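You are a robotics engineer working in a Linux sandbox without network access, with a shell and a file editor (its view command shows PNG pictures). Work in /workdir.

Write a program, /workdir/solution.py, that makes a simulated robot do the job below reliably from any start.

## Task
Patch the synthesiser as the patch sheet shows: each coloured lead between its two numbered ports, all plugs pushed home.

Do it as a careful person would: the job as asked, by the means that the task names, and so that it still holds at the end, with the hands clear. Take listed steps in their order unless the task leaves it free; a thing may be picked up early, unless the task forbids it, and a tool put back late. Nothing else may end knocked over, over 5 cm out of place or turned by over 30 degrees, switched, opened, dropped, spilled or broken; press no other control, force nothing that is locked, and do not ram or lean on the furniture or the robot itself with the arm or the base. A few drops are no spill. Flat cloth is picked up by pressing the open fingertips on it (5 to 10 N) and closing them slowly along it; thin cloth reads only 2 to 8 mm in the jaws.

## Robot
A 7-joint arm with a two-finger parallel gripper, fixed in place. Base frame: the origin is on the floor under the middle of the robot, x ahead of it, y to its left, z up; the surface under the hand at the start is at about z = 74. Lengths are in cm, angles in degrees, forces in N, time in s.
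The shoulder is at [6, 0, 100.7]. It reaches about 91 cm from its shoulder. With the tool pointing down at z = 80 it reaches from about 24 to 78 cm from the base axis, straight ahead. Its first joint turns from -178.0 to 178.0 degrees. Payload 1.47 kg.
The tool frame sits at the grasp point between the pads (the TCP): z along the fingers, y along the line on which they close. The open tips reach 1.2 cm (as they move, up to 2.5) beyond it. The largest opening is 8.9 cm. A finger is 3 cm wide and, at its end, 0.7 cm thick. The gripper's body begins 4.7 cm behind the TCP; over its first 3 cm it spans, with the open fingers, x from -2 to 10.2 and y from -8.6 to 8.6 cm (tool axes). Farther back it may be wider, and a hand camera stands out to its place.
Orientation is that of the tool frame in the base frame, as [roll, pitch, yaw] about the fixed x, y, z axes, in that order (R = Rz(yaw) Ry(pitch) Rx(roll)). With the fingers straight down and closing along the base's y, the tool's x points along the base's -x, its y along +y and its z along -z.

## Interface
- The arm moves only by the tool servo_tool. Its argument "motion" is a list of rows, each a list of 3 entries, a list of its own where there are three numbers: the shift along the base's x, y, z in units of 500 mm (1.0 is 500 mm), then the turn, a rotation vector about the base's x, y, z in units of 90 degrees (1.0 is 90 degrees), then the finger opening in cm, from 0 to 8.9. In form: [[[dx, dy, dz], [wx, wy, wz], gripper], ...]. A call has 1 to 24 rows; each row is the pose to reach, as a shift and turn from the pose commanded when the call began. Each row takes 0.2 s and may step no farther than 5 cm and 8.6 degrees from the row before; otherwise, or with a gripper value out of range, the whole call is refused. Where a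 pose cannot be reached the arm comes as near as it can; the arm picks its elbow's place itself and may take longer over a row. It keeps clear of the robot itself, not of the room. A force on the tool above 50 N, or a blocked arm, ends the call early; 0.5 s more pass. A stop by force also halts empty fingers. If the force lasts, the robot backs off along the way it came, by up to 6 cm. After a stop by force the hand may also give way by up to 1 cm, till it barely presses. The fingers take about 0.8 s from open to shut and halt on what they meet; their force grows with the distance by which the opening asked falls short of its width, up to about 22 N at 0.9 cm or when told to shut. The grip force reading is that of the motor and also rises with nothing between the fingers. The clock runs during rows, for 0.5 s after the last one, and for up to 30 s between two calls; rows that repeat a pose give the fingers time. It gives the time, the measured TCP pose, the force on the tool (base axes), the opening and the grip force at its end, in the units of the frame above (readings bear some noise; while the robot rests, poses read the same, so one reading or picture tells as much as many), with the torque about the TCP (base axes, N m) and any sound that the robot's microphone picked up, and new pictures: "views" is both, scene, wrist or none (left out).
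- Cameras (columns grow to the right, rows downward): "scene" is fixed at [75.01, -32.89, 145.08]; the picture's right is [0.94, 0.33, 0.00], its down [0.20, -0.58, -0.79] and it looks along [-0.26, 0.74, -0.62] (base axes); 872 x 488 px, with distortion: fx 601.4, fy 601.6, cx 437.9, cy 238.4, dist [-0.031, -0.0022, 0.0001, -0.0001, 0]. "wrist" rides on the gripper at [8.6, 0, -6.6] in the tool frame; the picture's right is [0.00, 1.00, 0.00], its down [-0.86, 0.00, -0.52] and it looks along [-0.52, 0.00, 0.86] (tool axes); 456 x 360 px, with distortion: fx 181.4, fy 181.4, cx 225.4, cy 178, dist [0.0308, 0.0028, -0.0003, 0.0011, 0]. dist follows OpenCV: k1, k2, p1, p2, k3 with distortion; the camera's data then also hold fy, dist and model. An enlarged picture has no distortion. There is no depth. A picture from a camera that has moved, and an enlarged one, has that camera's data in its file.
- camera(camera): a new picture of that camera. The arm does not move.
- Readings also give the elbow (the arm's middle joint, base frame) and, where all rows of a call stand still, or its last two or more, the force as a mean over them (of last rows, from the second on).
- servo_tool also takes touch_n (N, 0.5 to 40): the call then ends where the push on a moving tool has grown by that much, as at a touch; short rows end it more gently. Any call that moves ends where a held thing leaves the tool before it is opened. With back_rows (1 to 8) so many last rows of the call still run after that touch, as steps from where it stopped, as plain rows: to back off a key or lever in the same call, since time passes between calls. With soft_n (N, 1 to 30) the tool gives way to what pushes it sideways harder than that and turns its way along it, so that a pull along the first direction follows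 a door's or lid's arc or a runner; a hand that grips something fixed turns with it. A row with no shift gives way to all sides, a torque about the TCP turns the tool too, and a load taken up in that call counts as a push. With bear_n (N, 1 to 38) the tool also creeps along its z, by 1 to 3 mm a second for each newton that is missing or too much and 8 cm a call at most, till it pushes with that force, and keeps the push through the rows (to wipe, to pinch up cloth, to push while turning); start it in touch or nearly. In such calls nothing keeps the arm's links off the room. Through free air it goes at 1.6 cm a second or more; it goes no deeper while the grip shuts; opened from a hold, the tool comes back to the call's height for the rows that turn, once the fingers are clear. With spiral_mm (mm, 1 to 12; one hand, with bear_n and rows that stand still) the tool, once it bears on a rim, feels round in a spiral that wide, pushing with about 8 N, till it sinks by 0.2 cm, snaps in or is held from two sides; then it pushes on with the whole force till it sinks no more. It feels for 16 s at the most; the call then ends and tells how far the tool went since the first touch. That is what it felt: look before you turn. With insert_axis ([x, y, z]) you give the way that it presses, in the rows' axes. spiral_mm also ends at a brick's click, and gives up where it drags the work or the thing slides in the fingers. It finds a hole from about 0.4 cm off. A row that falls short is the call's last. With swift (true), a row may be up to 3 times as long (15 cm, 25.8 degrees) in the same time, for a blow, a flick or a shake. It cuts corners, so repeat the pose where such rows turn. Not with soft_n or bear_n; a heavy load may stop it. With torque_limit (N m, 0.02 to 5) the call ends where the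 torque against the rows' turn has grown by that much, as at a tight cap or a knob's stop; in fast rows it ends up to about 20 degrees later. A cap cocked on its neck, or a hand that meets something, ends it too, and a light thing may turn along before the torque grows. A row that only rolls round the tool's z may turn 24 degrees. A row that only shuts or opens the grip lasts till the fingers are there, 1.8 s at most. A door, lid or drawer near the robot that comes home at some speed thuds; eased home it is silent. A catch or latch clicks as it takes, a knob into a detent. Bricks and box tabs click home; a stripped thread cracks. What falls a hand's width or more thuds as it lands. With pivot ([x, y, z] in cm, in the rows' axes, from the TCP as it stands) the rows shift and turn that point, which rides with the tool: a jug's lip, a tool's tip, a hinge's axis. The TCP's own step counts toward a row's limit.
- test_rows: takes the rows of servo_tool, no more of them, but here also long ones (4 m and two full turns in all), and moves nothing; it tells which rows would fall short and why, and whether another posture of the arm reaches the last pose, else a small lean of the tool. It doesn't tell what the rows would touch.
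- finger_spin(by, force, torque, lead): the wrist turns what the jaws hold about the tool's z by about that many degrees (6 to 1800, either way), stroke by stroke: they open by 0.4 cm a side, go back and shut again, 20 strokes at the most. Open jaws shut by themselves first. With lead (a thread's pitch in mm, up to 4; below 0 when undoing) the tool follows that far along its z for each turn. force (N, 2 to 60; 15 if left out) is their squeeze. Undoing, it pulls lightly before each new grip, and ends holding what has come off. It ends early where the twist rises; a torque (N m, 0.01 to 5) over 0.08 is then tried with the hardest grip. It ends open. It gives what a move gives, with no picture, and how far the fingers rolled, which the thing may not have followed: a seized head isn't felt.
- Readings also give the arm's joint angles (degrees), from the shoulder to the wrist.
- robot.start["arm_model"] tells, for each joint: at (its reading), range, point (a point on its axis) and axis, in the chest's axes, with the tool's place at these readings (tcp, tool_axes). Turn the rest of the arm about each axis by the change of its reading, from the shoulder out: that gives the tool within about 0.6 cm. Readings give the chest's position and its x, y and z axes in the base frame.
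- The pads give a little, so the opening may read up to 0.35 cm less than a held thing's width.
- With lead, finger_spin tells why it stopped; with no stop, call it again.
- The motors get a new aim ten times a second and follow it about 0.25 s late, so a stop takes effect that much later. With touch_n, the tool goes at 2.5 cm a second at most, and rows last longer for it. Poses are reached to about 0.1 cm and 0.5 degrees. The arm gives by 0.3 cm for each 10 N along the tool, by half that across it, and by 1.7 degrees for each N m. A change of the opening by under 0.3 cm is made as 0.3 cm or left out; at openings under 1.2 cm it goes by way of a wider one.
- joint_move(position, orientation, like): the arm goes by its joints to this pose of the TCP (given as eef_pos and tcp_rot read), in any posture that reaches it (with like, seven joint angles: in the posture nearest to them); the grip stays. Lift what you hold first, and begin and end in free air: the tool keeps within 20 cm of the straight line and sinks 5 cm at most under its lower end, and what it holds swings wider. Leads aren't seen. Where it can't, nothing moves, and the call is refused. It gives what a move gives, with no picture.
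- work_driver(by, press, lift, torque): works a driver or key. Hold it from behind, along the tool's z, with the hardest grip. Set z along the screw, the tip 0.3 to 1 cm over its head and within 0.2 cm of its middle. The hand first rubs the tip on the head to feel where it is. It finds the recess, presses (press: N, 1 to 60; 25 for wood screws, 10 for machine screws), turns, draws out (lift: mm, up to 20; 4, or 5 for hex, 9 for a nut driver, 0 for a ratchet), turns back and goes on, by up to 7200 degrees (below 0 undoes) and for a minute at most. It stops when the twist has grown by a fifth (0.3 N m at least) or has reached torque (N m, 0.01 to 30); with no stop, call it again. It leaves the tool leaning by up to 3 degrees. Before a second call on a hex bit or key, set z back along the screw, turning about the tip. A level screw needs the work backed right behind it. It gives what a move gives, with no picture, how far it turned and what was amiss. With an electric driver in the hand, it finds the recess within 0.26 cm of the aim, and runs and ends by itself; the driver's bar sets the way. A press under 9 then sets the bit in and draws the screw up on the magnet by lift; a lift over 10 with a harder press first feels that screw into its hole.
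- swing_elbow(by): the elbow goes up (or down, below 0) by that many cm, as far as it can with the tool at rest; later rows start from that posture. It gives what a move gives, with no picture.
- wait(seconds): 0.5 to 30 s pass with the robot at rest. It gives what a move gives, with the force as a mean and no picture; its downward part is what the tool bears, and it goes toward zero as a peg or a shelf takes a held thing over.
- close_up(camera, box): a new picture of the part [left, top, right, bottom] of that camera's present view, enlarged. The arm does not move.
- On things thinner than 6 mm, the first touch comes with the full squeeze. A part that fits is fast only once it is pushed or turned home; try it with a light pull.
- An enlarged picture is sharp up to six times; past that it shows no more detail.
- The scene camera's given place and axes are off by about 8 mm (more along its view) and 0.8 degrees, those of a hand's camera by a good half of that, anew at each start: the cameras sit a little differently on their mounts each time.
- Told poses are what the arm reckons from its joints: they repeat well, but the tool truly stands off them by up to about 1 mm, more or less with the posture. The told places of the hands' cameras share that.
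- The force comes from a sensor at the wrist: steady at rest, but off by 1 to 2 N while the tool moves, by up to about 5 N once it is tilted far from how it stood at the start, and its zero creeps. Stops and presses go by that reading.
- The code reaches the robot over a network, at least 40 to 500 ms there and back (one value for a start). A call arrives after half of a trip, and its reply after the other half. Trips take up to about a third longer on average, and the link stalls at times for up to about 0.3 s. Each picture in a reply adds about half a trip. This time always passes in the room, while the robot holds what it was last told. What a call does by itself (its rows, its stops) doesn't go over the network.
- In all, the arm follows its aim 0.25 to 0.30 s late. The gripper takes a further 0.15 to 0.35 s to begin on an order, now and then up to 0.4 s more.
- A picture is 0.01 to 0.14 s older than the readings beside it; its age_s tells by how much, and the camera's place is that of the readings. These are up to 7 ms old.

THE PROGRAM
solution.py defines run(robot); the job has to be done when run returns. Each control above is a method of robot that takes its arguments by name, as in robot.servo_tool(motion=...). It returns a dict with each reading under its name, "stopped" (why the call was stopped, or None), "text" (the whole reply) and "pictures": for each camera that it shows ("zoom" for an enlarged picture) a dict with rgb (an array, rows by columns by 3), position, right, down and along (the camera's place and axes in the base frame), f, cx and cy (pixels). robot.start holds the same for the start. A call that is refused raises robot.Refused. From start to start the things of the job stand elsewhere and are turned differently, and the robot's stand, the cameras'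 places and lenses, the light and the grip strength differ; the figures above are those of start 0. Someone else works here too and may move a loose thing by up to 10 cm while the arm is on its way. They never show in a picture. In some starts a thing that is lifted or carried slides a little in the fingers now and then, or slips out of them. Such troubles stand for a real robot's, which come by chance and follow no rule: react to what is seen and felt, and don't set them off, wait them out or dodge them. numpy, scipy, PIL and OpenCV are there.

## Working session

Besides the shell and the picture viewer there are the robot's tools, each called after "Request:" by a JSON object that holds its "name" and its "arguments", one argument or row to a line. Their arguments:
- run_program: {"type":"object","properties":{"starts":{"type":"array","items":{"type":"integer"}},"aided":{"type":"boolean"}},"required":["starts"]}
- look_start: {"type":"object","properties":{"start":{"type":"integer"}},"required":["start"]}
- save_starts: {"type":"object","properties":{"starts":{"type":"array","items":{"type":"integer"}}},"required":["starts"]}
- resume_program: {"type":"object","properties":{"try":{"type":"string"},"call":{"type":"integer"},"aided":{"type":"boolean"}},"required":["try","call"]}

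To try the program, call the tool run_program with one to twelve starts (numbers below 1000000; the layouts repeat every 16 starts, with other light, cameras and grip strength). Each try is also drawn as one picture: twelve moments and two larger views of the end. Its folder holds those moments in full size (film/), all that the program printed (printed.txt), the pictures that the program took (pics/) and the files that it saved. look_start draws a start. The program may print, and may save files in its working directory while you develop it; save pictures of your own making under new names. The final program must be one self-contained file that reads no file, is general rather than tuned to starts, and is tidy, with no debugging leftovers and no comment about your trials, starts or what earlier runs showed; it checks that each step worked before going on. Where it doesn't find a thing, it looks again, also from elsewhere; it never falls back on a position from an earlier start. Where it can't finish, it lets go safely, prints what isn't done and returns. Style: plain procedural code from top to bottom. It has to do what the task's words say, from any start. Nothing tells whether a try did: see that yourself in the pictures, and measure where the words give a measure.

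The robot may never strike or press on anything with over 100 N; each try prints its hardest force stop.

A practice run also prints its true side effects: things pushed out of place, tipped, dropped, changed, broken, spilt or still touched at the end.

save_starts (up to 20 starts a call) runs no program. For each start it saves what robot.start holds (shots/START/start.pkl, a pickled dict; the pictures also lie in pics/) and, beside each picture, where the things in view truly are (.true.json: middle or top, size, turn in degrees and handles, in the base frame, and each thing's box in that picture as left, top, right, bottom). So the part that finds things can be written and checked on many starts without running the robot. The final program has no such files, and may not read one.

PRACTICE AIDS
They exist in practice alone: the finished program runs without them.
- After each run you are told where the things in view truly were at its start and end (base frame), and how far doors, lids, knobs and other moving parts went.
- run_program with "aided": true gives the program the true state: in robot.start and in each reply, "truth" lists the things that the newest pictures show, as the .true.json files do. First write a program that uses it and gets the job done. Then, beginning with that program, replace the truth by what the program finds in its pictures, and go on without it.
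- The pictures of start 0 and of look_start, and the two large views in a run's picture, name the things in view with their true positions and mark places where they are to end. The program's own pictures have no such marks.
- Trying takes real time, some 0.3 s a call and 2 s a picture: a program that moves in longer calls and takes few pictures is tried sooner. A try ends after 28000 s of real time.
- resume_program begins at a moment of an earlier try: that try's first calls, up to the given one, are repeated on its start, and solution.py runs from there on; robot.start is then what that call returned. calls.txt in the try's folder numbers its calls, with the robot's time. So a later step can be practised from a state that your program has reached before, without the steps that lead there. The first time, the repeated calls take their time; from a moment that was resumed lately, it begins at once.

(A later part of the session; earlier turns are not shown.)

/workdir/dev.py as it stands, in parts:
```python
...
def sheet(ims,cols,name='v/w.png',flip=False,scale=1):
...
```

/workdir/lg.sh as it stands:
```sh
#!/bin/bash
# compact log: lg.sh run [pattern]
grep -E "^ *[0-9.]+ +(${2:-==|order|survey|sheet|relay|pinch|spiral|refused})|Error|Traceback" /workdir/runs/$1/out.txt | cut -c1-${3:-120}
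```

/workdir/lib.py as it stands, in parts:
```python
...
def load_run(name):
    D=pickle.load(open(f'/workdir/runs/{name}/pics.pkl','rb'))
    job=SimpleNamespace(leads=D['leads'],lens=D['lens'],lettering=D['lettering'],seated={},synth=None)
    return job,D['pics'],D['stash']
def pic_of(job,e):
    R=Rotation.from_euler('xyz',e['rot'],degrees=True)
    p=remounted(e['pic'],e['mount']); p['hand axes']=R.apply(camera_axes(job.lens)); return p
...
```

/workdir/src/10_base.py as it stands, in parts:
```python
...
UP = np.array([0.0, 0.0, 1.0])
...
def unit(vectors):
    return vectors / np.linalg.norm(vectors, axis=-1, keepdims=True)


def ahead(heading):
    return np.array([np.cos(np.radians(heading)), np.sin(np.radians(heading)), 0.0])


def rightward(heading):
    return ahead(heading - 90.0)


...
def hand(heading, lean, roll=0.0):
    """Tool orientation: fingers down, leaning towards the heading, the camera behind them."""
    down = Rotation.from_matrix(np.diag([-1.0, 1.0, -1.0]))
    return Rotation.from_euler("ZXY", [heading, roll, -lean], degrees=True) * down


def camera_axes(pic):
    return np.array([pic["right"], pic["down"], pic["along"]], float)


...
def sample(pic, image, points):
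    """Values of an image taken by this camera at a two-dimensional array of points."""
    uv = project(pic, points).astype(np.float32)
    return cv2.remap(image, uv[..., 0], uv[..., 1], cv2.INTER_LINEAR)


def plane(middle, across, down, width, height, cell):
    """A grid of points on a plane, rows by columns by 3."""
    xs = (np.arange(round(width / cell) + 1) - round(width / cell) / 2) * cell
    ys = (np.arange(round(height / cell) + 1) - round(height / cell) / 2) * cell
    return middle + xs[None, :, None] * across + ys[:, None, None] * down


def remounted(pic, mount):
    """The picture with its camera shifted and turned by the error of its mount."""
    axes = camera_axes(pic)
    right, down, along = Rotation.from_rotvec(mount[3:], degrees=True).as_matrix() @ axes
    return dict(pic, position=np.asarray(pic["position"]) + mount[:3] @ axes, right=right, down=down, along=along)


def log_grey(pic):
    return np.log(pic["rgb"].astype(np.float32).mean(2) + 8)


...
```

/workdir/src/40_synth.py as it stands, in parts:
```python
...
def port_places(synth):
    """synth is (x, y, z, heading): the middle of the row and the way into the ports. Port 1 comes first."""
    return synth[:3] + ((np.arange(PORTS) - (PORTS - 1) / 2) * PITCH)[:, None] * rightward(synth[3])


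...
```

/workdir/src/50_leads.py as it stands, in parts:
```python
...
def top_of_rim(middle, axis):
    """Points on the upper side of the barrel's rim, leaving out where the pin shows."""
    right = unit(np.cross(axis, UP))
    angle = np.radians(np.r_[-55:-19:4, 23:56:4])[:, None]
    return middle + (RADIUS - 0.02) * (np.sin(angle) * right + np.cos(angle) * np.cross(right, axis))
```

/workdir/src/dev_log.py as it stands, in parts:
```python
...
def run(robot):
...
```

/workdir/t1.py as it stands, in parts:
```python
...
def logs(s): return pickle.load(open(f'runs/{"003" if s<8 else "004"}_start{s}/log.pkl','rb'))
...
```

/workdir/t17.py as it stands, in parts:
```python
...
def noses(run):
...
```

View /workdir/v/w.png

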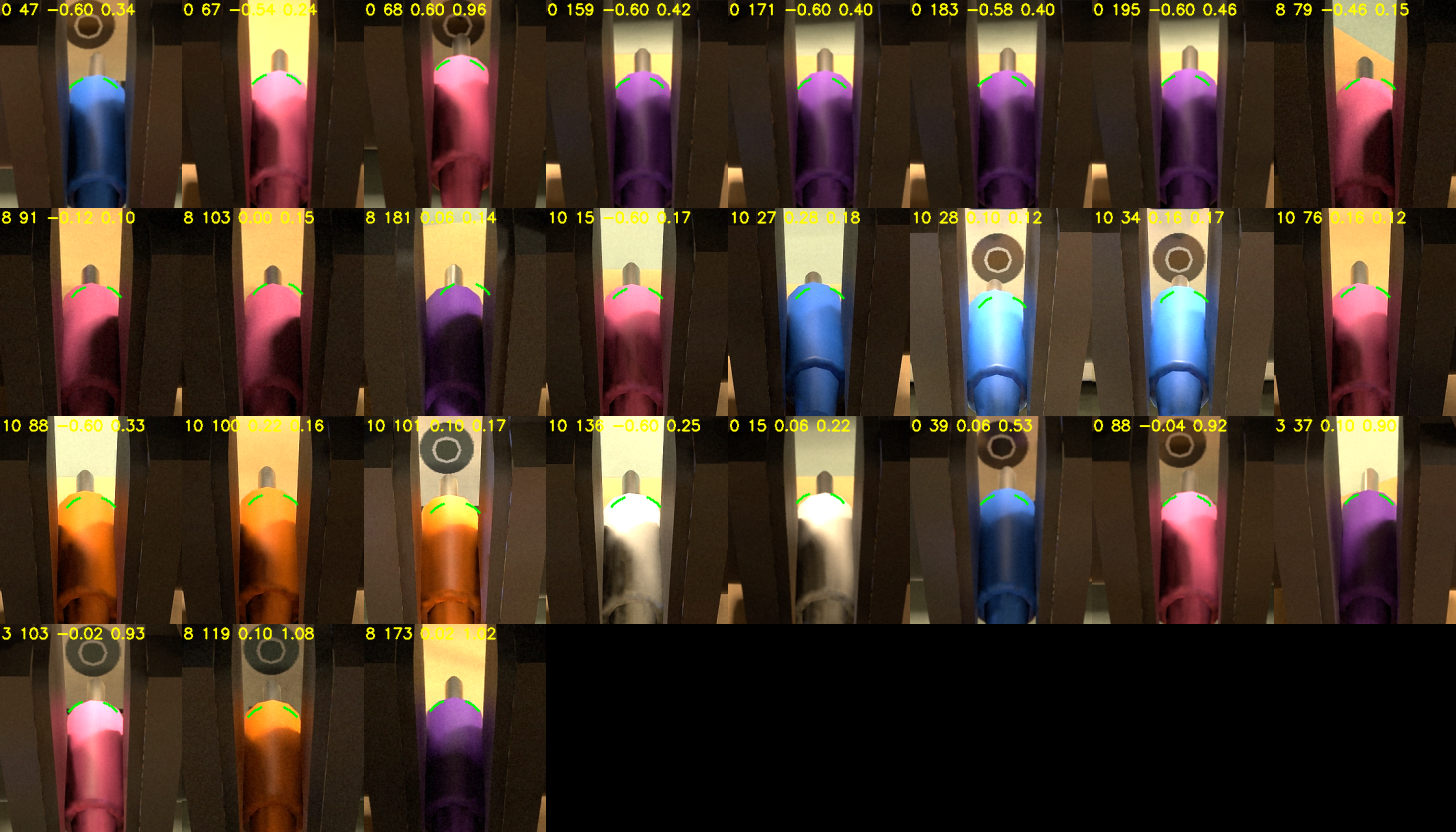

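```bash
cd /workdir && cat > t18.py <<'E'
from lib import *
for r in ('008_start0','008_start8','008_start10'):
    job,P,S=load_run(r); out={}
    for e in P:
        R=Rotation.from_euler('xyz',e['rot'],degrees=True); p=e['pic']
        d=R.inv().apply(np.array(p['position'])-e['pos'])-job.lens['position']
        w=0
        if p.get('dist') is not None:
            w=np.degrees(Rotation.from_matrix(camera_axes(p)@R.apply(camera_axes(job.lens)).T).magnitude())
        out.setdefault(e['by'],[]).append(np.r_[np.abs(d),w])
    print(r,P[-1]['mount'])
    for k,v in out.items(): print('  ',k,len(v),np.mean(v,0),np.max(v,0))
print({k:(v if k!='rgb' else v.shape) for k,v in P[79]['pic'].items()})
E
python3 t18.py; grep -B7 -A3 'pic 181 ' runs/008_start8/out.txt | cut -c1-140; grep -A45 'pic 16 ' runs/008_start0/out.txt | cut -c1-330 | head -24
```

```text
008_start0 [-0.05 -0.04 -0.43 -0.12 -0.45  0.04]
   survey_synth 9 [0.09 0.06 0.02 0.03] [0.12 0.09 0.04 0.07]
   read_sheet 2 [0.12 0.05 0.02 0.03] [0.12 0.05 0.02 0.06]
   overview 28 [0.08 0.06 0.02 0.05] [0.11 0.1  0.04 0.08]
   close_looks 126 [0.08 0.07 0.02 0.  ] [0.13 0.16 0.06 0.  ]
   sight_nose 20 [0.08 0.06 0.03 0.  ] [0.12 0.13 0.05 0.  ]
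   plug_in 6 [0.08 0.07 0.03 0.05] [0.11 0.11 0.05 0.09]
   seat_gap 6 [0.08 0.05 0.03 0.  ] [0.1  0.06 0.05 0.  ]
008_start8 [ 0.11 -0.07  0.06 -0.29 -0.11 -0.  ]
   survey_synth 9 [0.01 0.02 0.03 0.06] [0.04 0.04 0.05 0.13]
   read_sheet 2 [0.   0.02 0.06 0.06] [0.   0.02 0.06 0.13]
   overview 32 [0.02 0.03 0.02 0.1 ] [0.07 0.06 0.05 0.15]
   close_looks 141 [0.04 0.02 0.01 0.  ] [0.1  0.06 0.05 0.  ]
   sight_nose 15 [0.02 0.04 0.02 0.  ] [0.07 0.17 0.03 0.  ]
   plug_in 6 [0.02 0.03 0.02 0.1 ] [0.03 0.05 0.03 0.14]
   seat_gap 6 [0.02 0.03 0.02 0.  ] [0.04 0.06 0.03 0.  ]
008_start10 [ 0.26 -0.05  0.09  0.39  0.32 -0.34]
   survey_synth 9 [0.03 0.02 0.01 0.04] [0.07 0.04 0.04 0.1 ]
   read_sheet 2 [0.01 0.01 0.01 0.05] [0.01 0.01 0.01 0.1 ]
   overview 36 [0.03 0.02 0.02 0.07] [0.07 0.04 0.06 0.13]
   close_looks 180 [0.02 0.03 0.01 0.  ] [0.06 0.09 0.07 0.  ]
   sight_nose 14 [0.03 0.01 0.02 0.  ] [0.05 0.03 0.04 0.  ]
   plug_in 3 [0.03 0.01 0.01 0.05] [0.03 0.01 0.02 0.08]
   seat_gap 3 [0.04 0.01 0.01 0.  ] [0.05 0.01 0.02 0.  ]
{'position': array([47.96, 24.63, 92.22]), 'right': array([-0.14,  0.99, -0.  ]), 'down': array([0.8 , 0.12, 0.59]), 'along': array([ 0.59,  0.08, -0.8 ]), 'f': 366.1, 'cx': 151.6, 'cy': 203.3, 'age_s': 0.074, 'rgb': (360, 456, 3)}
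1213.8    . #762 [41.32, -11.85, 82.19] [-179.9, 3.1, -99.9] [-0.9, -0.8, 1.0] 2.04 j7 70.10
1216.4    . #763 [41.31, -11.78, 78.11] [-179.9, 3.1, -99.4] [-1.2, -1.0, 0.8] 2.04 j7 82.50
1219.1    . #764 [41.31, -11.91, 76.95] [-179.9, 3.1, -99.4] [-0.8, -0.9, 1.0] 2.04 j7 86.30 stopped in row 10: the force on the tool change
1220.2    . #765 [41.29, -11.91, 77.05] [-179.9, 3.1, -99.4] [-1.2, -0.8, 0.8] 2.04 j7 85.90
1220.2 depth 0.40
1222.6    . #766 [41.29, -11.91, 77.05] [-179.9, 3.1, -99.4] [-0.8, -0.9, 0.8] 1.08 j7 85.90
1222.6 grip 1.08 77.05 [-2.0, 0.0, 2.28] 5.55
1222.6    pic 181 sight_nose
1222.6 nose [-2.0, 0.0, 2.28] 0.06 0.14
1224.8    . #768 [41.29, -11.91, 77.05] [-179.9, 3.1, -99.4] [-1.1, -0.8, 0.8] 2.08 j7 85.90
1226.1    . #769 [41.24, -11.9, 86.52] [-179.7, 3.0, -99.5] [-1.1, -1.0, 0.5] 2.08 j7 63.60
  76.7    pic 16 sight_nose
  76.7 nose [-1.94, 0.0, 2.24] -0.14 1.44
  76.7    pic 17 plug_in
  76.7 refit [0.01, 0.07, -0.04] [6.0, 7.0, 8.0, 9.0]
  78.8    . #51 [69.87, 25.73, 79.76] [180.0, 2.9, -134.5] [0.2, -0.1, -0.8] 1.08 j7 148.40
  81.1    . #52 [70.35, 26.15, 79.82] [180.0, 2.9, -134.5] [-0.5, -0.2, -0.3] 1.08 j7 148.90 stopped in row 8: the force on the tool changed by as much as was asked; the commanded pose now lies on the row's line, as far along as the tool got
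  83.7    . #53 [70.95, 26.81, 79.91] [179.5, 2.3, -134.6] [0.5, -0.4, -0.6] 1.08 j7 149.90 the tool went since the first touch: [0.59, 0.63, 0.07] stopped in row 3: it sank and bears again, or is held from two sides; the commanded pose is now the measured one
  83.7 spiral -0.42 [-5.18, -0.92, 1.67]
  83.7 push -0.42 [-5.18, -0.92, 1.67]
  85.1    . #54 [70.94, 26.81, 79.89] [179.7, 2.5, -134.6] [-2.4, -2.5, 0.1] 1.08 j7 149.90
  85.1 push -0.42 [-3.59, -0.46, 0.78]
  86.4    . #55 [70.95, 26.81, 79.9] [179.7, 2.4, -134.6] [-3.7, -2.7, -0.1] 1.08 j7 149.90
  86.4 push -0.41 [-4.87, -0.96, 0.61]
  87.8    . #56 [70.96, 26.84, 79.89] [180.0, 2.8, -134.6] [-7.2, -4.8, 1.3] 1.08 j7 149.90
  87.8 push -0.37 [-8.28, -1.68, 2.04]
  89.1    . #57 [71.05, 26.9, 79.9] [180.0, 2.7, -134.6] [-7.0, -5.1, 0.8] 1.08 j7 150.00
  89.1 push -0.27 [-8.79, -1.53, 1.62]
  90.5    . #58 [71.05, 26.91, 79.9] [-179.9, 2.6, -134.7] [-5.9, -5.1, -0.3] 1.08 j7 150.10
  90.5 push -0.27 [-8.02, -0.75, 0.34]
  91.8    . #59 [71.13, 27.05, 79.87] [180.0, 3.0, -135.2] [-7.1, -5.7, 0.1] 1.08 j7 150.60 heard: snap
  91.8 push -0.09 [-9.24, -1.08, 0.52]
  93.2    . #60 [71.18, 27.1, 79.89] [-179.8, 2.8, -134.9] [-7.7, -7.2, 1.1] 1.08 j7 150.50
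  93.2 push -0.03 [-10.51, -0.58, 1.58]
  94.5    . #61 [71.19, 27.09, 79.89] [-179.9, 2.8, -134.6] [-11.0, -9.4, 2.1] 1.08 j7 150.20
```

```bash
cd /workdir && python3 - <<'E'
from lib import *
ims=[]
for r,ts in (('008_start8',(900,955,1000,1056)),('008_start10',(306,363,803,1239))):
    job,P,S=load_run(r)
    for t in ts:
        e=next(e for e in P if e['by']=='overview' and e['clock']>t); im=np.ascontiguousarray(np.uint8(np.clip(e['pic']['rgb']*1.3,0,255))[::-1,::-1][90:]); cv2.putText(im,str(e['clock']),(2,22),0,0.7,(255,255,0),2); ims.append(im)
dev.sheet(ims,4,scale=0.85)
E
./lg.sh 008_start8 'pinch|close white' 150 | tail -9 | sed 's/\[\[.*\]\]//'; ./lg.sh 008_start10 'pinch|relay|reach' 230 | head -14
```

```text
 835.8 close white 11  | t 11.7 s 11.5 z 74.92 
 914.6 close white 10  | t 5.3 s 8.9 z 74.90 h 24 p -0 err [-0.05, 0.08, -0.0, -1
 942.5 pinch 11 [37.92, -33.07, 74.62] 0.36 shift [-5.04, -5.01, 0.0]
 962.4 close white 10  | t 7.4 s 15.8 z 74.94 h 42 p -2 err [0.0
 991.9 pinch 4 [34.82, -35.02, 74.91] 0.32 shift [-2.14, -3.0, 0.0]
1010.5 close white 10  | t 8.7 s 19.4 z 75.05 h 62 p 1 err [-0.05, 0.06, 0.03, -0
1043.4 pinch 12 [33.0, -41.82, 74.62] 0.36 shift [-1.32, -7.49, 0.0]
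1102.6 pinch 4 [37.58, -11.52, 74.81] 0.32 shift [-3.7, -0.03, 0.0]
1267.5 pinch 4 [40.75, -15.37, 75.12] 0.28 shift [-0.54, -3.65, 0.0]
 133.2 pinch 4 [57.59, 31.46, 74.89] 0.36 shift [-2.71, 2.52, 0.0]
 158.0 reach would fall short: row 4, 5 (row 4: the arm is stretched; short by 1.4 cm and 1.0 degrees; no clear posture reaches the last pose from here; it does with the tool turned by [25.0, -16.0, 2.0] degrees about the base axe
 158.0 reach would fall short: row 4, 5 (row 4: the arm is stretched; short by 0.4 cm and 0.0 degrees; no clear posture reaches the last pose from here; it does with the tool turned by [25.0, -16.0, 4.0] degrees about the base axe
 231.3 reach would fall short: row 4, 5 (row 4: the arm is stretched; short by 1.3 cm and 1.0 degrees; no clear posture reaches the last pose from here; it does with the tool turned by [25.0, -16.0, 2.0] degrees about the base axe
 231.3 reach would fall short: row 5 (row 5: the arm is stretched; short by 3.5 cm and 3.0 degrees; no clear posture reaches the last pose from here; it does with the tool turned by [3.0, -15.0, 1.0] degrees about the base axes)
 355.4 pinch 4 [55.98, 27.8, 74.86] 0.33 shift [-0.25, 3.69, 0.0]
 604.6 pinch 8 [54.49, 34.87, 74.59] 0.36 shift [-3.86, 4.16, 0.0]
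 704.3 pinch 4 [44.89, 18.09, 74.83] 0.36 shift [-2.68, 2.55, 0.0]
1026.9 pinch 5 [47.17, 20.98, 74.79] 0.36 shift [-3.06, 2.86, 0.0]
1084.2 pinch 4 [45.05, 23.0, 74.86] 0.36 shift [-2.67, 2.55, 0.0]
1142.3 pinch 4 [43.28, 24.72, 75.0] 0.33 shift [-2.53, 2.7, 0.0]
1353.4 pinch 5 [62.34, 37.14, 74.74] 0.33 shift [-3.06, 2.86, 0.0]
1514.2 pinch 4 [59.69, 39.42, 74.94] 0.36 shift [-2.69, 2.54, 0.0]
1570.4 pinch 4 [58.05, 40.72, 74.91] 0.33 shift [-1.88, 3.19, 0.0]
```

View /workdir/v/w.png

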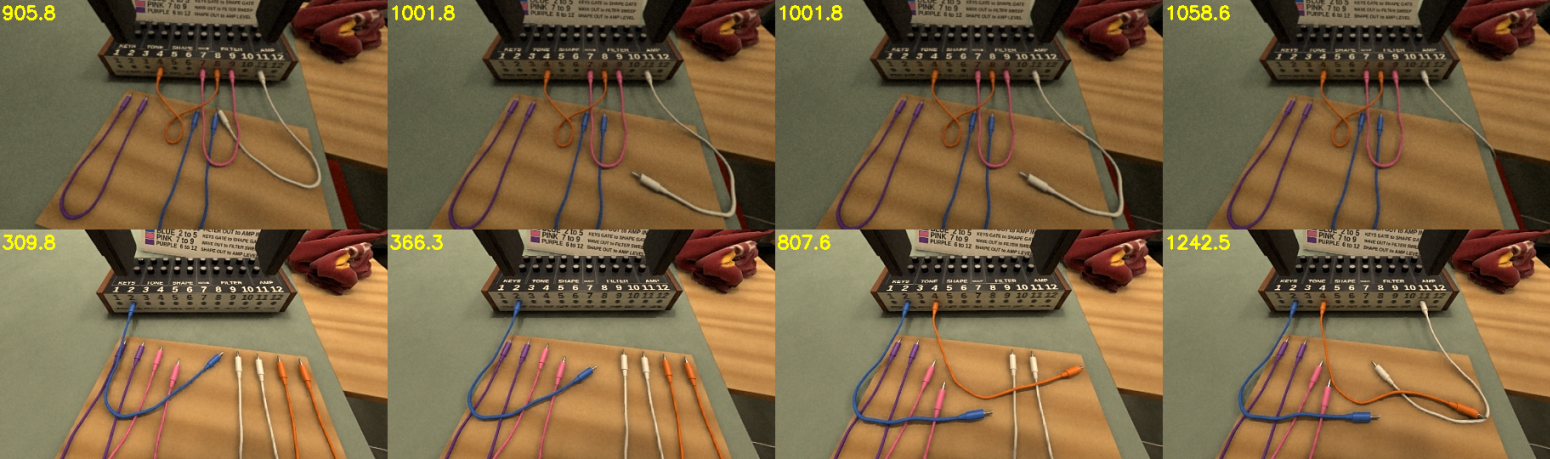

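```bash
cd /workdir && cat > ins.py <<'E'
"""insertion stats: ins.py run..."""
import sys,re,numpy as np
for r in sys.argv[1:]:
    L=open(f'/workdir/runs/{r}/out.txt').read().split('\n'); cur=None; head=0
    for i,l in enumerate(L):
        w=l.split()
        if len(w)<3: continue
        f=lambda s:[float(x) for x in re.findall(r'-?\d+\.?\d*(?:e-?\d+)?',s)]
        if w[1]=='survey': head=np.radians(f(l)[4])
        if w[1]=='grip': tilt=w[-1]
        if w[1]=='refit': cur=dict(t=w[0],peak=0,snap=None,sp='',n=0,side=0)
        if cur is None: continue
        if 'first touch' in l:
            v=f(l.split('first touch')[1])[:3]; cur['sp']='spiral r%.2f u%.2f f%.2f'%(v[0]*np.sin(head)-v[1]*np.cos(head),v[2],v[0]*np.cos(head)+v[1]*np.sin(head))
        if w[1]=='push':
            v=f(l); cur['n']+=1; cur['end']=v[1]
            if 'snap' in L[i-1] and cur['snap'] is None: cur['snap']=v[1]
            if cur['snap'] is None: cur['peak']=max(cur['peak'],-v[2]); cur['side']=max(cur['side'],np.hypot(v[3],v[4]))
        if w[1]=='seat': cur['seat']=' '.join(w[3:])
        if w[1]=='==':
            print(r[4:],cur['t'],' '.join(w[2:]),'tilt',tilt,'peak %.0f side %.0f'%(cur['peak'],cur['side']),'snap',cur['snap'],'end',cur.get('end'),'n',cur['n'],cur['sp'],'|',cur.get('seat')); cur=None
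E
python3 ins.py 008_start0 008_start3 008_start8 008_start10; python3 -c "
import t1; print(list(t1.logs(0)[1].keys()))"
```

```text
start0 76.7 white 11 None tilt 3.00 peak 9 side 3 snap -0.09 end -0.03 n 9 spiral r-0.03 u0.07 f0.86 | 0.02 0.37 foot 0.00 1.72
start0 194.6 white 10 None tilt 3.00 peak 15 side 3 snap -0.12 end -0.12 n 10 spiral r-0.01 u0.05 f0.52 | 0.18 0.34 foot -0.04 1.60
start0 272.7 blue 2 None tilt 3.00 peak 11 side 2 snap 0.23 end 0.23 n 12  | -0.00 0.31 foot 0.02 1.59
start0 408.3 blue 5 None tilt 3.00 peak 14 side 3 snap 0.17 end 0.17 n 11  | 0.12 0.37 foot -0.04 1.54
start0 698.9 pink 9 None tilt 3.00 peak 13 side 3 snap -0.01 end -0.01 n 12  | 0.12 0.43 foot 0.00 1.67
start0 822.6 pink 7 None tilt 3.00 peak 18 side 3 snap 0.02 end 0.02 n 11 spiral r-0.05 u0.18 f0.86 | 0.04 0.40 foot -0.02 1.65
start3 185.1 purple 12 None tilt 3.00 peak 11 side 2 snap 0.22 end 0.24 n 6 spiral r-0.10 u0.11 f0.85 | -0.12 0.44 foot 0.14 1.69
start3 262.1 purple 6 None tilt 5.57 peak 16 side 3 snap -0.03 end -0.03 n 14  | 0.30 0.41 foot -0.06 1.75
start3 580.2 pink 9 None tilt 3.00 peak 10 side 2 snap -0.06 end 0.03 n 12  | 0.06 0.39 foot -0.04 2.08
start3 648.3 pink 7 None tilt 3.09 peak 11 side 2 snap -0.17 end -0.07 n 14  | 0.12 0.41 foot -0.04 1.58
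start8 361.3 pink 9 None tilt 3.00 peak 12 side 2 snap -0.09 end -0.09 n 10 spiral r0.07 u0.18 f0.85 | 0.20 0.46 foot -0.06 1.52
start8 588.7 pink 7 None tilt 4.96 peak 13 side 2 snap -0.1 end -0.1 n 10 spiral r-0.03 u0.13 f0.77 | 0.14 0.49 foot -0.06 1.86
start8 716.5 orange 8 None tilt 3.00 peak 9 side 2 snap 0.0 end 0.11 n 13  | 0.02 0.51 foot -0.04 1.69
start8 792.6 orange 4 None tilt 3.00 peak 12 side 2 snap -0.41 end -0.41 n 10 spiral r0.27 u0.37 f0.91 | 0.20 0.54 foot -0.16 1.84
start8 869.7 white 11 None tilt 3.00 peak 16 side 2 snap -0.54 end -0.54 n 14 spiral r-0.14 u0.15 f0.86 | 0.64 0.47 foot -0.58 0.93
start8 1160.5 purple 12 None tilt 3.00 peak 11 side 2 snap -0.4 end -0.4 n 11 spiral r0.23 u0.46 f0.93 | 0.14 0.26 foot -0.24 2.02
start10 269.2 blue 2 None tilt 13.00 peak 13 side 3 snap 0.16 end 0.16 n 15  | 0.16 0.42 foot -0.04 2.03
start10 768.5 orange 4 None tilt 3.00 peak 10 side 2 snap 0.1 end 0.18 n 11 spiral r0.05 u0.10 f0.84 | 0.06 0.33 foot -0.02 2.09
start10 1205.0 white 11 None tilt 3.02 peak 15 side 2 snap -0.12 end -0.12 n 11 spiral r0.04 u0.16 f0.77 | 0.20 0.32 foot 0.00 2.13
['stopped', 'text', '2.02 times; it has an f, cx and cy of its own', 'truth', 'pictures']
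```

```bash
cd /workdir && ./lg.sh 008_start8 'refit|survey' 140; ./lg.sh 008_start8 track | awk '{printf "%s %s%s%s %s; ",$1,$3,$4,$5,$6}' | cut -c1-1500; echo; ./lg.sh 008_start10 'refit|survey' 140;  ./lg.sh 008_start3 'refit|survey' 140; python3 - <<'E'
from lib import *
for r in ('008_start8','008_start0'):
    job,P,S=load_run(r)
    print([ (round(e['clock']),np.round(e['synth'],2).tolist()) for e in P if e['by']=='seat_gap'])
E
```

```text
  21.9 survey [52.22, -19.99, 77.44, 11.46] [0.11, -0.07, 0.06, -0.29, -0.11, -0.0] 86 0.53
 361.3 refit [-0.01, 0.04, 0.04] [4.0, 5.0, 6.0, 7.0, 11.0, 12.0]
 588.7 refit [0.07, 0.07, -0.01] [2.0, 3.0, 4.0, 5.0, 10.0, 11.0, 12.0]
 716.5 refit [0.08, 0.05, 0.0] [3.0, 4.0, 5.0, 6.0, 10.0, 11.0, 12.0]
 792.6 refit [0.32, 0.28, -0.2] [1.0, 2.0, 7.0, 9.0]
 869.7 refit [0.39, -0.08, 0.23] [6.0, 7.0, 9.0]
1160.5 refit [0.44, 0.35, -0.29] [7.0, 8.0, 10.0]
31.9 [-0.08,-0.04,0.05] 1.00; 64.6 [0.06,-0.0,0.05] 0.95; 97.7 [0.02,-0.04,0.02] 0.95; 130.0 [-0.02,0.03,-0.05] 0.95; 163.3 [-0.01,0.01,0.04] 0.95; 196.6 [0.01,-0.03,0.02] 0.95; 230.0 [-0.02,0.04,-0.09] 0.95; 262.4 [-0.01,-0.03,0.12] 0.96; 312.5 [0.03,-0.01,0.02] 0.95; 393.0 [-0.06,-0.02,0.14] 0.94; 432.0 [-0.01,-0.0,0.01] 0.94; 481.0 [0.03,-0.01,0.01] 0.95; 518.2 [-0.03,-0.02,-0.13] 0.94; 546.5 [0.02,0.01,0.09] 0.94; 619.6 [-0.06,-0.07,0.2] 0.95; 669.5 [-0.01,0.01,-0.12] 0.95; 748.4 [-0.07,-0.07,0.07] 0.95; 825.9 [-0.17,-0.28,0.2] 0.94; 905.8 [0.01,0.24,-2.38] 0.92; 953.9 [-0.01,-0.06,0.04] 0.93; 1001.8 [-0.01,0.02,0.08] 0.94; 1056.0 [0.06,0.01,-0.07] 0.93; 1058.6 [-0.03,0.0,0.01] 0.94; 1060.8 [-0.0,-0.0,-0.01] 0.94; 1063.4 [0.0,0.0,0.02] 0.94; 1111.9 [-0.03,-0.03,-0.01] 0.92; 1195.0 [-0.18,-0.32,-0.03] 0.87; 1229.5 [0.03,0.02,-0.16] 0.88; 1277.8 [-0.02,-0.03,0.02] 0.88; 1302.5 [0.01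,0.0,0.08] 0.89; 1327.4 [-0.01,0.03,-0.15] 0.88; 1352.4 [0.01,-0.03,0.11] 0.88; 

  20.6 survey [67.83, 18.84, 77.58, -36.16] [0.26, -0.05, 0.09, 0.39, 0.32, -0.34] 83 0.59
 269.2 refit [0.03, 0.06, 0.02] [4.0, 5.0, 6.0, 7.0]
 768.5 refit [-0.0, 0.04, -0.01] [1.0, 6.0, 7.0, 8.0, 9.0]
1205.0 refit [-0.01, 0.11, -0.0] [6.0, 7.0, 8.0, 9.0]
  19.5 survey [21.73, 60.71, 77.63, 88.94] [-0.3, -0.03, -0.28, -0.08, 0.35, 0.17] 88 0.81
 185.1 refit [0.0, -0.04, 0.0] [7.0, 8.0, 9.0, 10.0]
 262.1 refit [-0.05, 0.02, 0.01] [1.0, 2.0, 3.0, 4.0, 8.0, 9.0, 10.0, 11.0]
 580.2 refit [0.0, 0.02, -0.01] [4.0, 5.0, 7.0, 11.0]
 648.3 refit [-0.01, 0.06, -0.0] [2.0, 3.0, 4.0, 5.0, 10.0, 11.0]
[(389, [52.2, -20.0, 77.49, 11.45]), (616, [52.21, -19.98, 77.48, 11.43]), (745, [52.23, -19.98, 77.48, 11.43]), (822, [52.46, -19.77, 77.28, 11.36]), (902, [52.13, -20.26, 77.51, 13.89]), (1191, [52.53, -19.72, 77.23, 11.62])]
[(102, [62.69, 38.24, 77.65, 45.27]), (222, [62.73, 38.22, 77.69, 45.18]), (301, [62.7, 38.22, 77.69, 45.3]), (434, [62.71, 38.25, 77.74, 45.17]), (726, [62.71, 38.24, 77.7, 45.19]), (852, [62.76, 38.24, 77.69, 45.24])]
```

```bash
cd /workdir && cat > t19.py <<'E'
from t17 import *
N=[n for r in ('008_start0','008_start3','008_start8','008_start10') for n in noses(r) if not n['first']]
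ims=[]
for n in N:
    e=n['e']; p=pic_of(n['job'],e); S=e['synth']; PP=port_places(S); port=PP[np.argmin(np.linalg.norm(PP-e['pos'],axis=1))]
    im=sample(p,p['rgb'],plane(port,rightward(S[3]),-UP,2.4,3.6,0.02)); im=np.uint8(np.clip(im*(200/np.percentile(im,95)),0,255)); cv2.drawMarker(im,(60,90),(0,255,0),0,8); ims.append(im)
dev.sheet(ims,12,scale=1)
E
python3 t19.py
```

```text
(no output)
```

View /workdir/v/w.png

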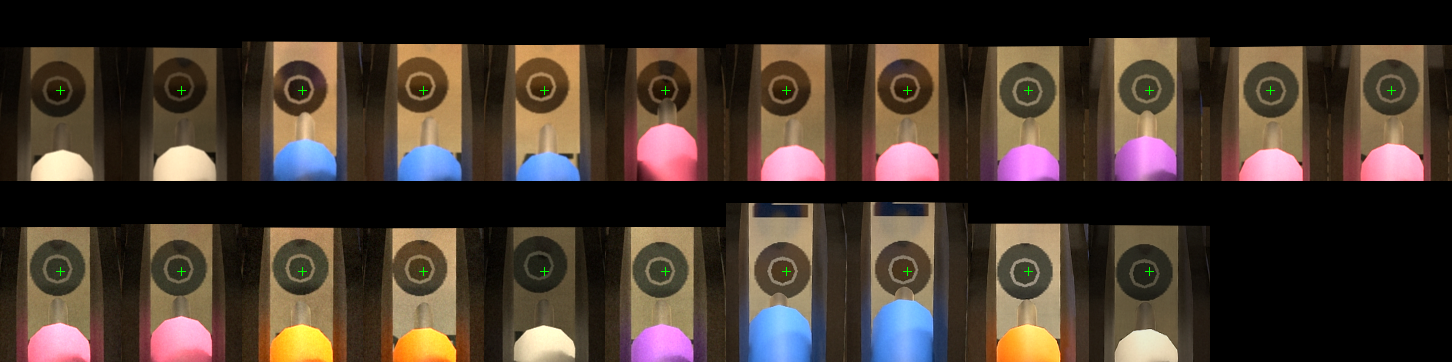

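```bash
cd /workdir && cat > t20.py <<'E'
from t17 import *
def ring(pic, place, heading):
    y, x = np.mgrid[-20:21, -20:21] * 0.025
    r = np.hypot(x, y)
    bright, dark = (r > 0.21) & (r < 0.29), (r < 0.17) | ((r > 0.33) & (r < 0.5))
    pattern = np.float32(bright / bright.sum() - dark / dark.sum())
    grid = plane(place, rightward(heading), -UP, 1.8, 1.8, 0.025)
    score = cv2.matchTemplate(sample(pic, log_grey(pic), grid), pattern, cv2.TM_CCOEFF_NORMED)
    j, i = np.unravel_index(score.argmax(), score.shape)
    return grid[j + 20, i + 20], score[j, i]
def nose2(pic,middle,way):
    right=unit(np.cross(way,UP)); logs = np.log(cv2.GaussianBlur(pic["rgb"].astype(np.float32), (0, 0), 0.8) + 8)
    shifts=np.arange(-0.6,0.61,0.02); best=(0,)
    for a in np.arange(-0.24,0.25,0.03):
        line=top_of_rim(middle+a*right,way)
        f,b=(sample(pic,logs,line+(shifts[:,None,None]+d)*way) for d in (0.06,-0.06)); st=(f-b).reshape(len(shifts),2,-1,3)
        c=np.linalg.norm(st.mean(2),axis=2).min(1)
        if c.max()>best[0]: best=(c.max(),shifts[c.argmax()],a)
    return best
f=lambda s:[float(x) for x in re.findall(r'-?\d+\.?\d*(?:e-?\d+)?',s)]
for run in ('008_start0','008_start3','008_start8','008_start10'):
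    N=noses(run); L=open(f'runs/{run}/out.txt').read().split('\n'); job,P,S=load_run(run)
    ds=[Rotation.from_euler('xyz',e['rot'],degrees=True).inv().apply(np.array(e['pic']['position'])-e['pos']) for e in P]; lp=np.mean(ds,0)
    for n in N:
        e=n['e']; R=Rotation.from_euler('xyz',e['rot'],degrees=True)
        p=dict(e['pic'],position=e['pos']+R.apply(lp),**{a:R.apply(job.lens[a]) for a in ('right','down','along')}); p=remounted(p,e['mount'])
        axis=hand(0,n['tilt']).inv().apply(ahead(0)); c,sh,a=nose2(p,e['pos']+R.apply(n['nose']),R.apply(axis))
        i=next(i for i,l in enumerate(L) if 'pic %d sight'%n['j'] in l)
        if n['first']:
            k=max(q for q in range(i) if ' depth ' in L[q]); depth=f(L[k])[1]; first=(c,sh,a)
            if 0: print('   first',n['j'],n['col'],np.array(first))
            continue
        Sy=e['synth']; PP=port_places(Sy); port=PP[np.argmin(np.linalg.norm(PP-e['pos'],axis=1))]; rp,sc=ring(pic_of(job,e),port,Sy[3])
        k=next((q for q in range(i,min(i+80,len(L))) if 'heard: snap' in L[q] or ' == ' in L[q]),None)
        if 'snap' not in L[k]: print('no',n['j'],np.array(first),np.array([c,sh,a])); continue
        v=f(L[k]); R2=Rotation.from_euler('xyz',v[5:8],degrees=True); F=np.array([ahead(Sy[3]),rightward(Sy[3]),UP])
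        got=F@(v[2:5]+R2.apply(n['nose']+sh*axis)-port)
        print(run[9:],n['col'],'first',np.array(first),'now',np.array([c,sh,a]),'ring',(F@(rp-port))[1:],'%.2f'%sc,'depth',depth,'got',got)
E
python3 t20.py
```

```text
0 white first [ 0.64 -0.02  0.03] now [1.75 0.   0.03] ring [-0.05  0.  ] 0.49 depth 0.35 got [ 0.04 -0.1   0.04]
0 white first [ 0.85 -0.02  0.06] now [1.83 0.   0.06] ring [-0.05  0.08] 0.51 depth 0.41 got [-0.06 -0.1   0.1 ]
0 blue first [1.11 0.14 0.06] now [0.92 0.18 0.06] ring [-0.08  0.03] 0.50 depth 0.21 got [ 0.28 -0.12 -0.08]
no 47 [1.06 0.08 0.06] [0.84 0.1  0.06]
0 blue first [1.05 0.06 0.03] now [1.15 0.1  0.06] ring [-0.08  0.08] 0.51 depth 0.29 got [ 0.17 -0.13  0.02]
no 68 [0.4  0.08 0.06] [1.23 0.12 0.06]
0 pink first [0.41 0.12 0.06] now [1.17 0.14 0.06] ring [-0.08  0.03] 0.51 depth 0.28 got [ 0.14 -0.13 -0.06]
0 pink first [0.46 0.1  0.06] now [1.14 0.1  0.06] ring [-0.05  0.05] 0.54 depth 0.32 got [ 0.11 -0.05  0.08]
3 purple first [0.78 0.06 0.06] now [0.8  0.08 0.06] ring [-0.03 -0.03] 0.56 depth 0.34 got [ 0.19 -0.01  0.02]
3 purple first [0.87 0.04 0.06] now [0.69 0.08 0.06] ring [-0.05  0.03] 0.46 depth 0.46 got [-0.03 -0.07 -0.01]
3 pink first [0.46 0.08 0.06] now [1.12 0.08 0.06] ring [0. 0.] 0.50 depth 0.32 got [ 0.02 -0.02  0.01]
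3 pink first [0.43 0.02 0.06] now [1.18 0.06 0.06] ring [0.   0.05] 0.52 depth 0.43 got [-0.04 -0.05  0.08]
8 pink first [ 0.46  0.   -0.03] now [1.04 0.02 0.  ] ring [-0.05  0.05] 0.50 depth 0.32 got [-0.07  0.01  0.1 ]
8 pink first [0.44 0.06 0.  ] now [1.03 0.1  0.  ] ring [-0.05  0.05] 0.51 depth 0.45 got [ 0.08 -0.01  0.06]
8 orange first [ 0.6   0.12 -0.03] now [ 1.    0.12 -0.03] ring [-0.05  0.08] 0.50 depth 0.22 got [0.06 0.01 0.02]
8 orange first [ 1.04  0.02 -0.03] now [1.12 0.06 0.  ] ring [-0.08  0.05] 0.45 depth 0.29 got [ 0.03 -0.01  0.06]
8 white first [ 0.68 -0.06  0.  ] now [ 1.94 -0.04 -0.03] ring [-0.13  0.12] 0.51 depth 0.38 got [-0.14 -0.05  0.23]
8 purple first [ 0.9   0.08 -0.03] now [0.81 0.1  0.  ] ring [-0.1  0. ] 0.51 depth 0.31 got [ 0.19 -0.05  0.  ]
no 28 [ 0.93  0.12 -0.12] [ 0.72  0.14 -0.12]
10 blue first [ 0.78  0.08 -0.06] now [ 0.66  0.12 -0.06] ring [-0.08  0.03] 0.40 depth 0.03 got [-0.04  0.    0.01]
10 orange first [ 0.71  0.12 -0.12] now [ 0.75  0.14 -0.12] ring [-0.07 -0.03] 0.51 depth 0.22 got [-0.1   0.06  0.03]
10 white first [ 2.79 -0.04 -0.12] now [ 1.44 -0.06 -0.12] ring [-0.1  -0.05] 0.51 depth 0.36 got [-0.33 -0.    0.07]
```

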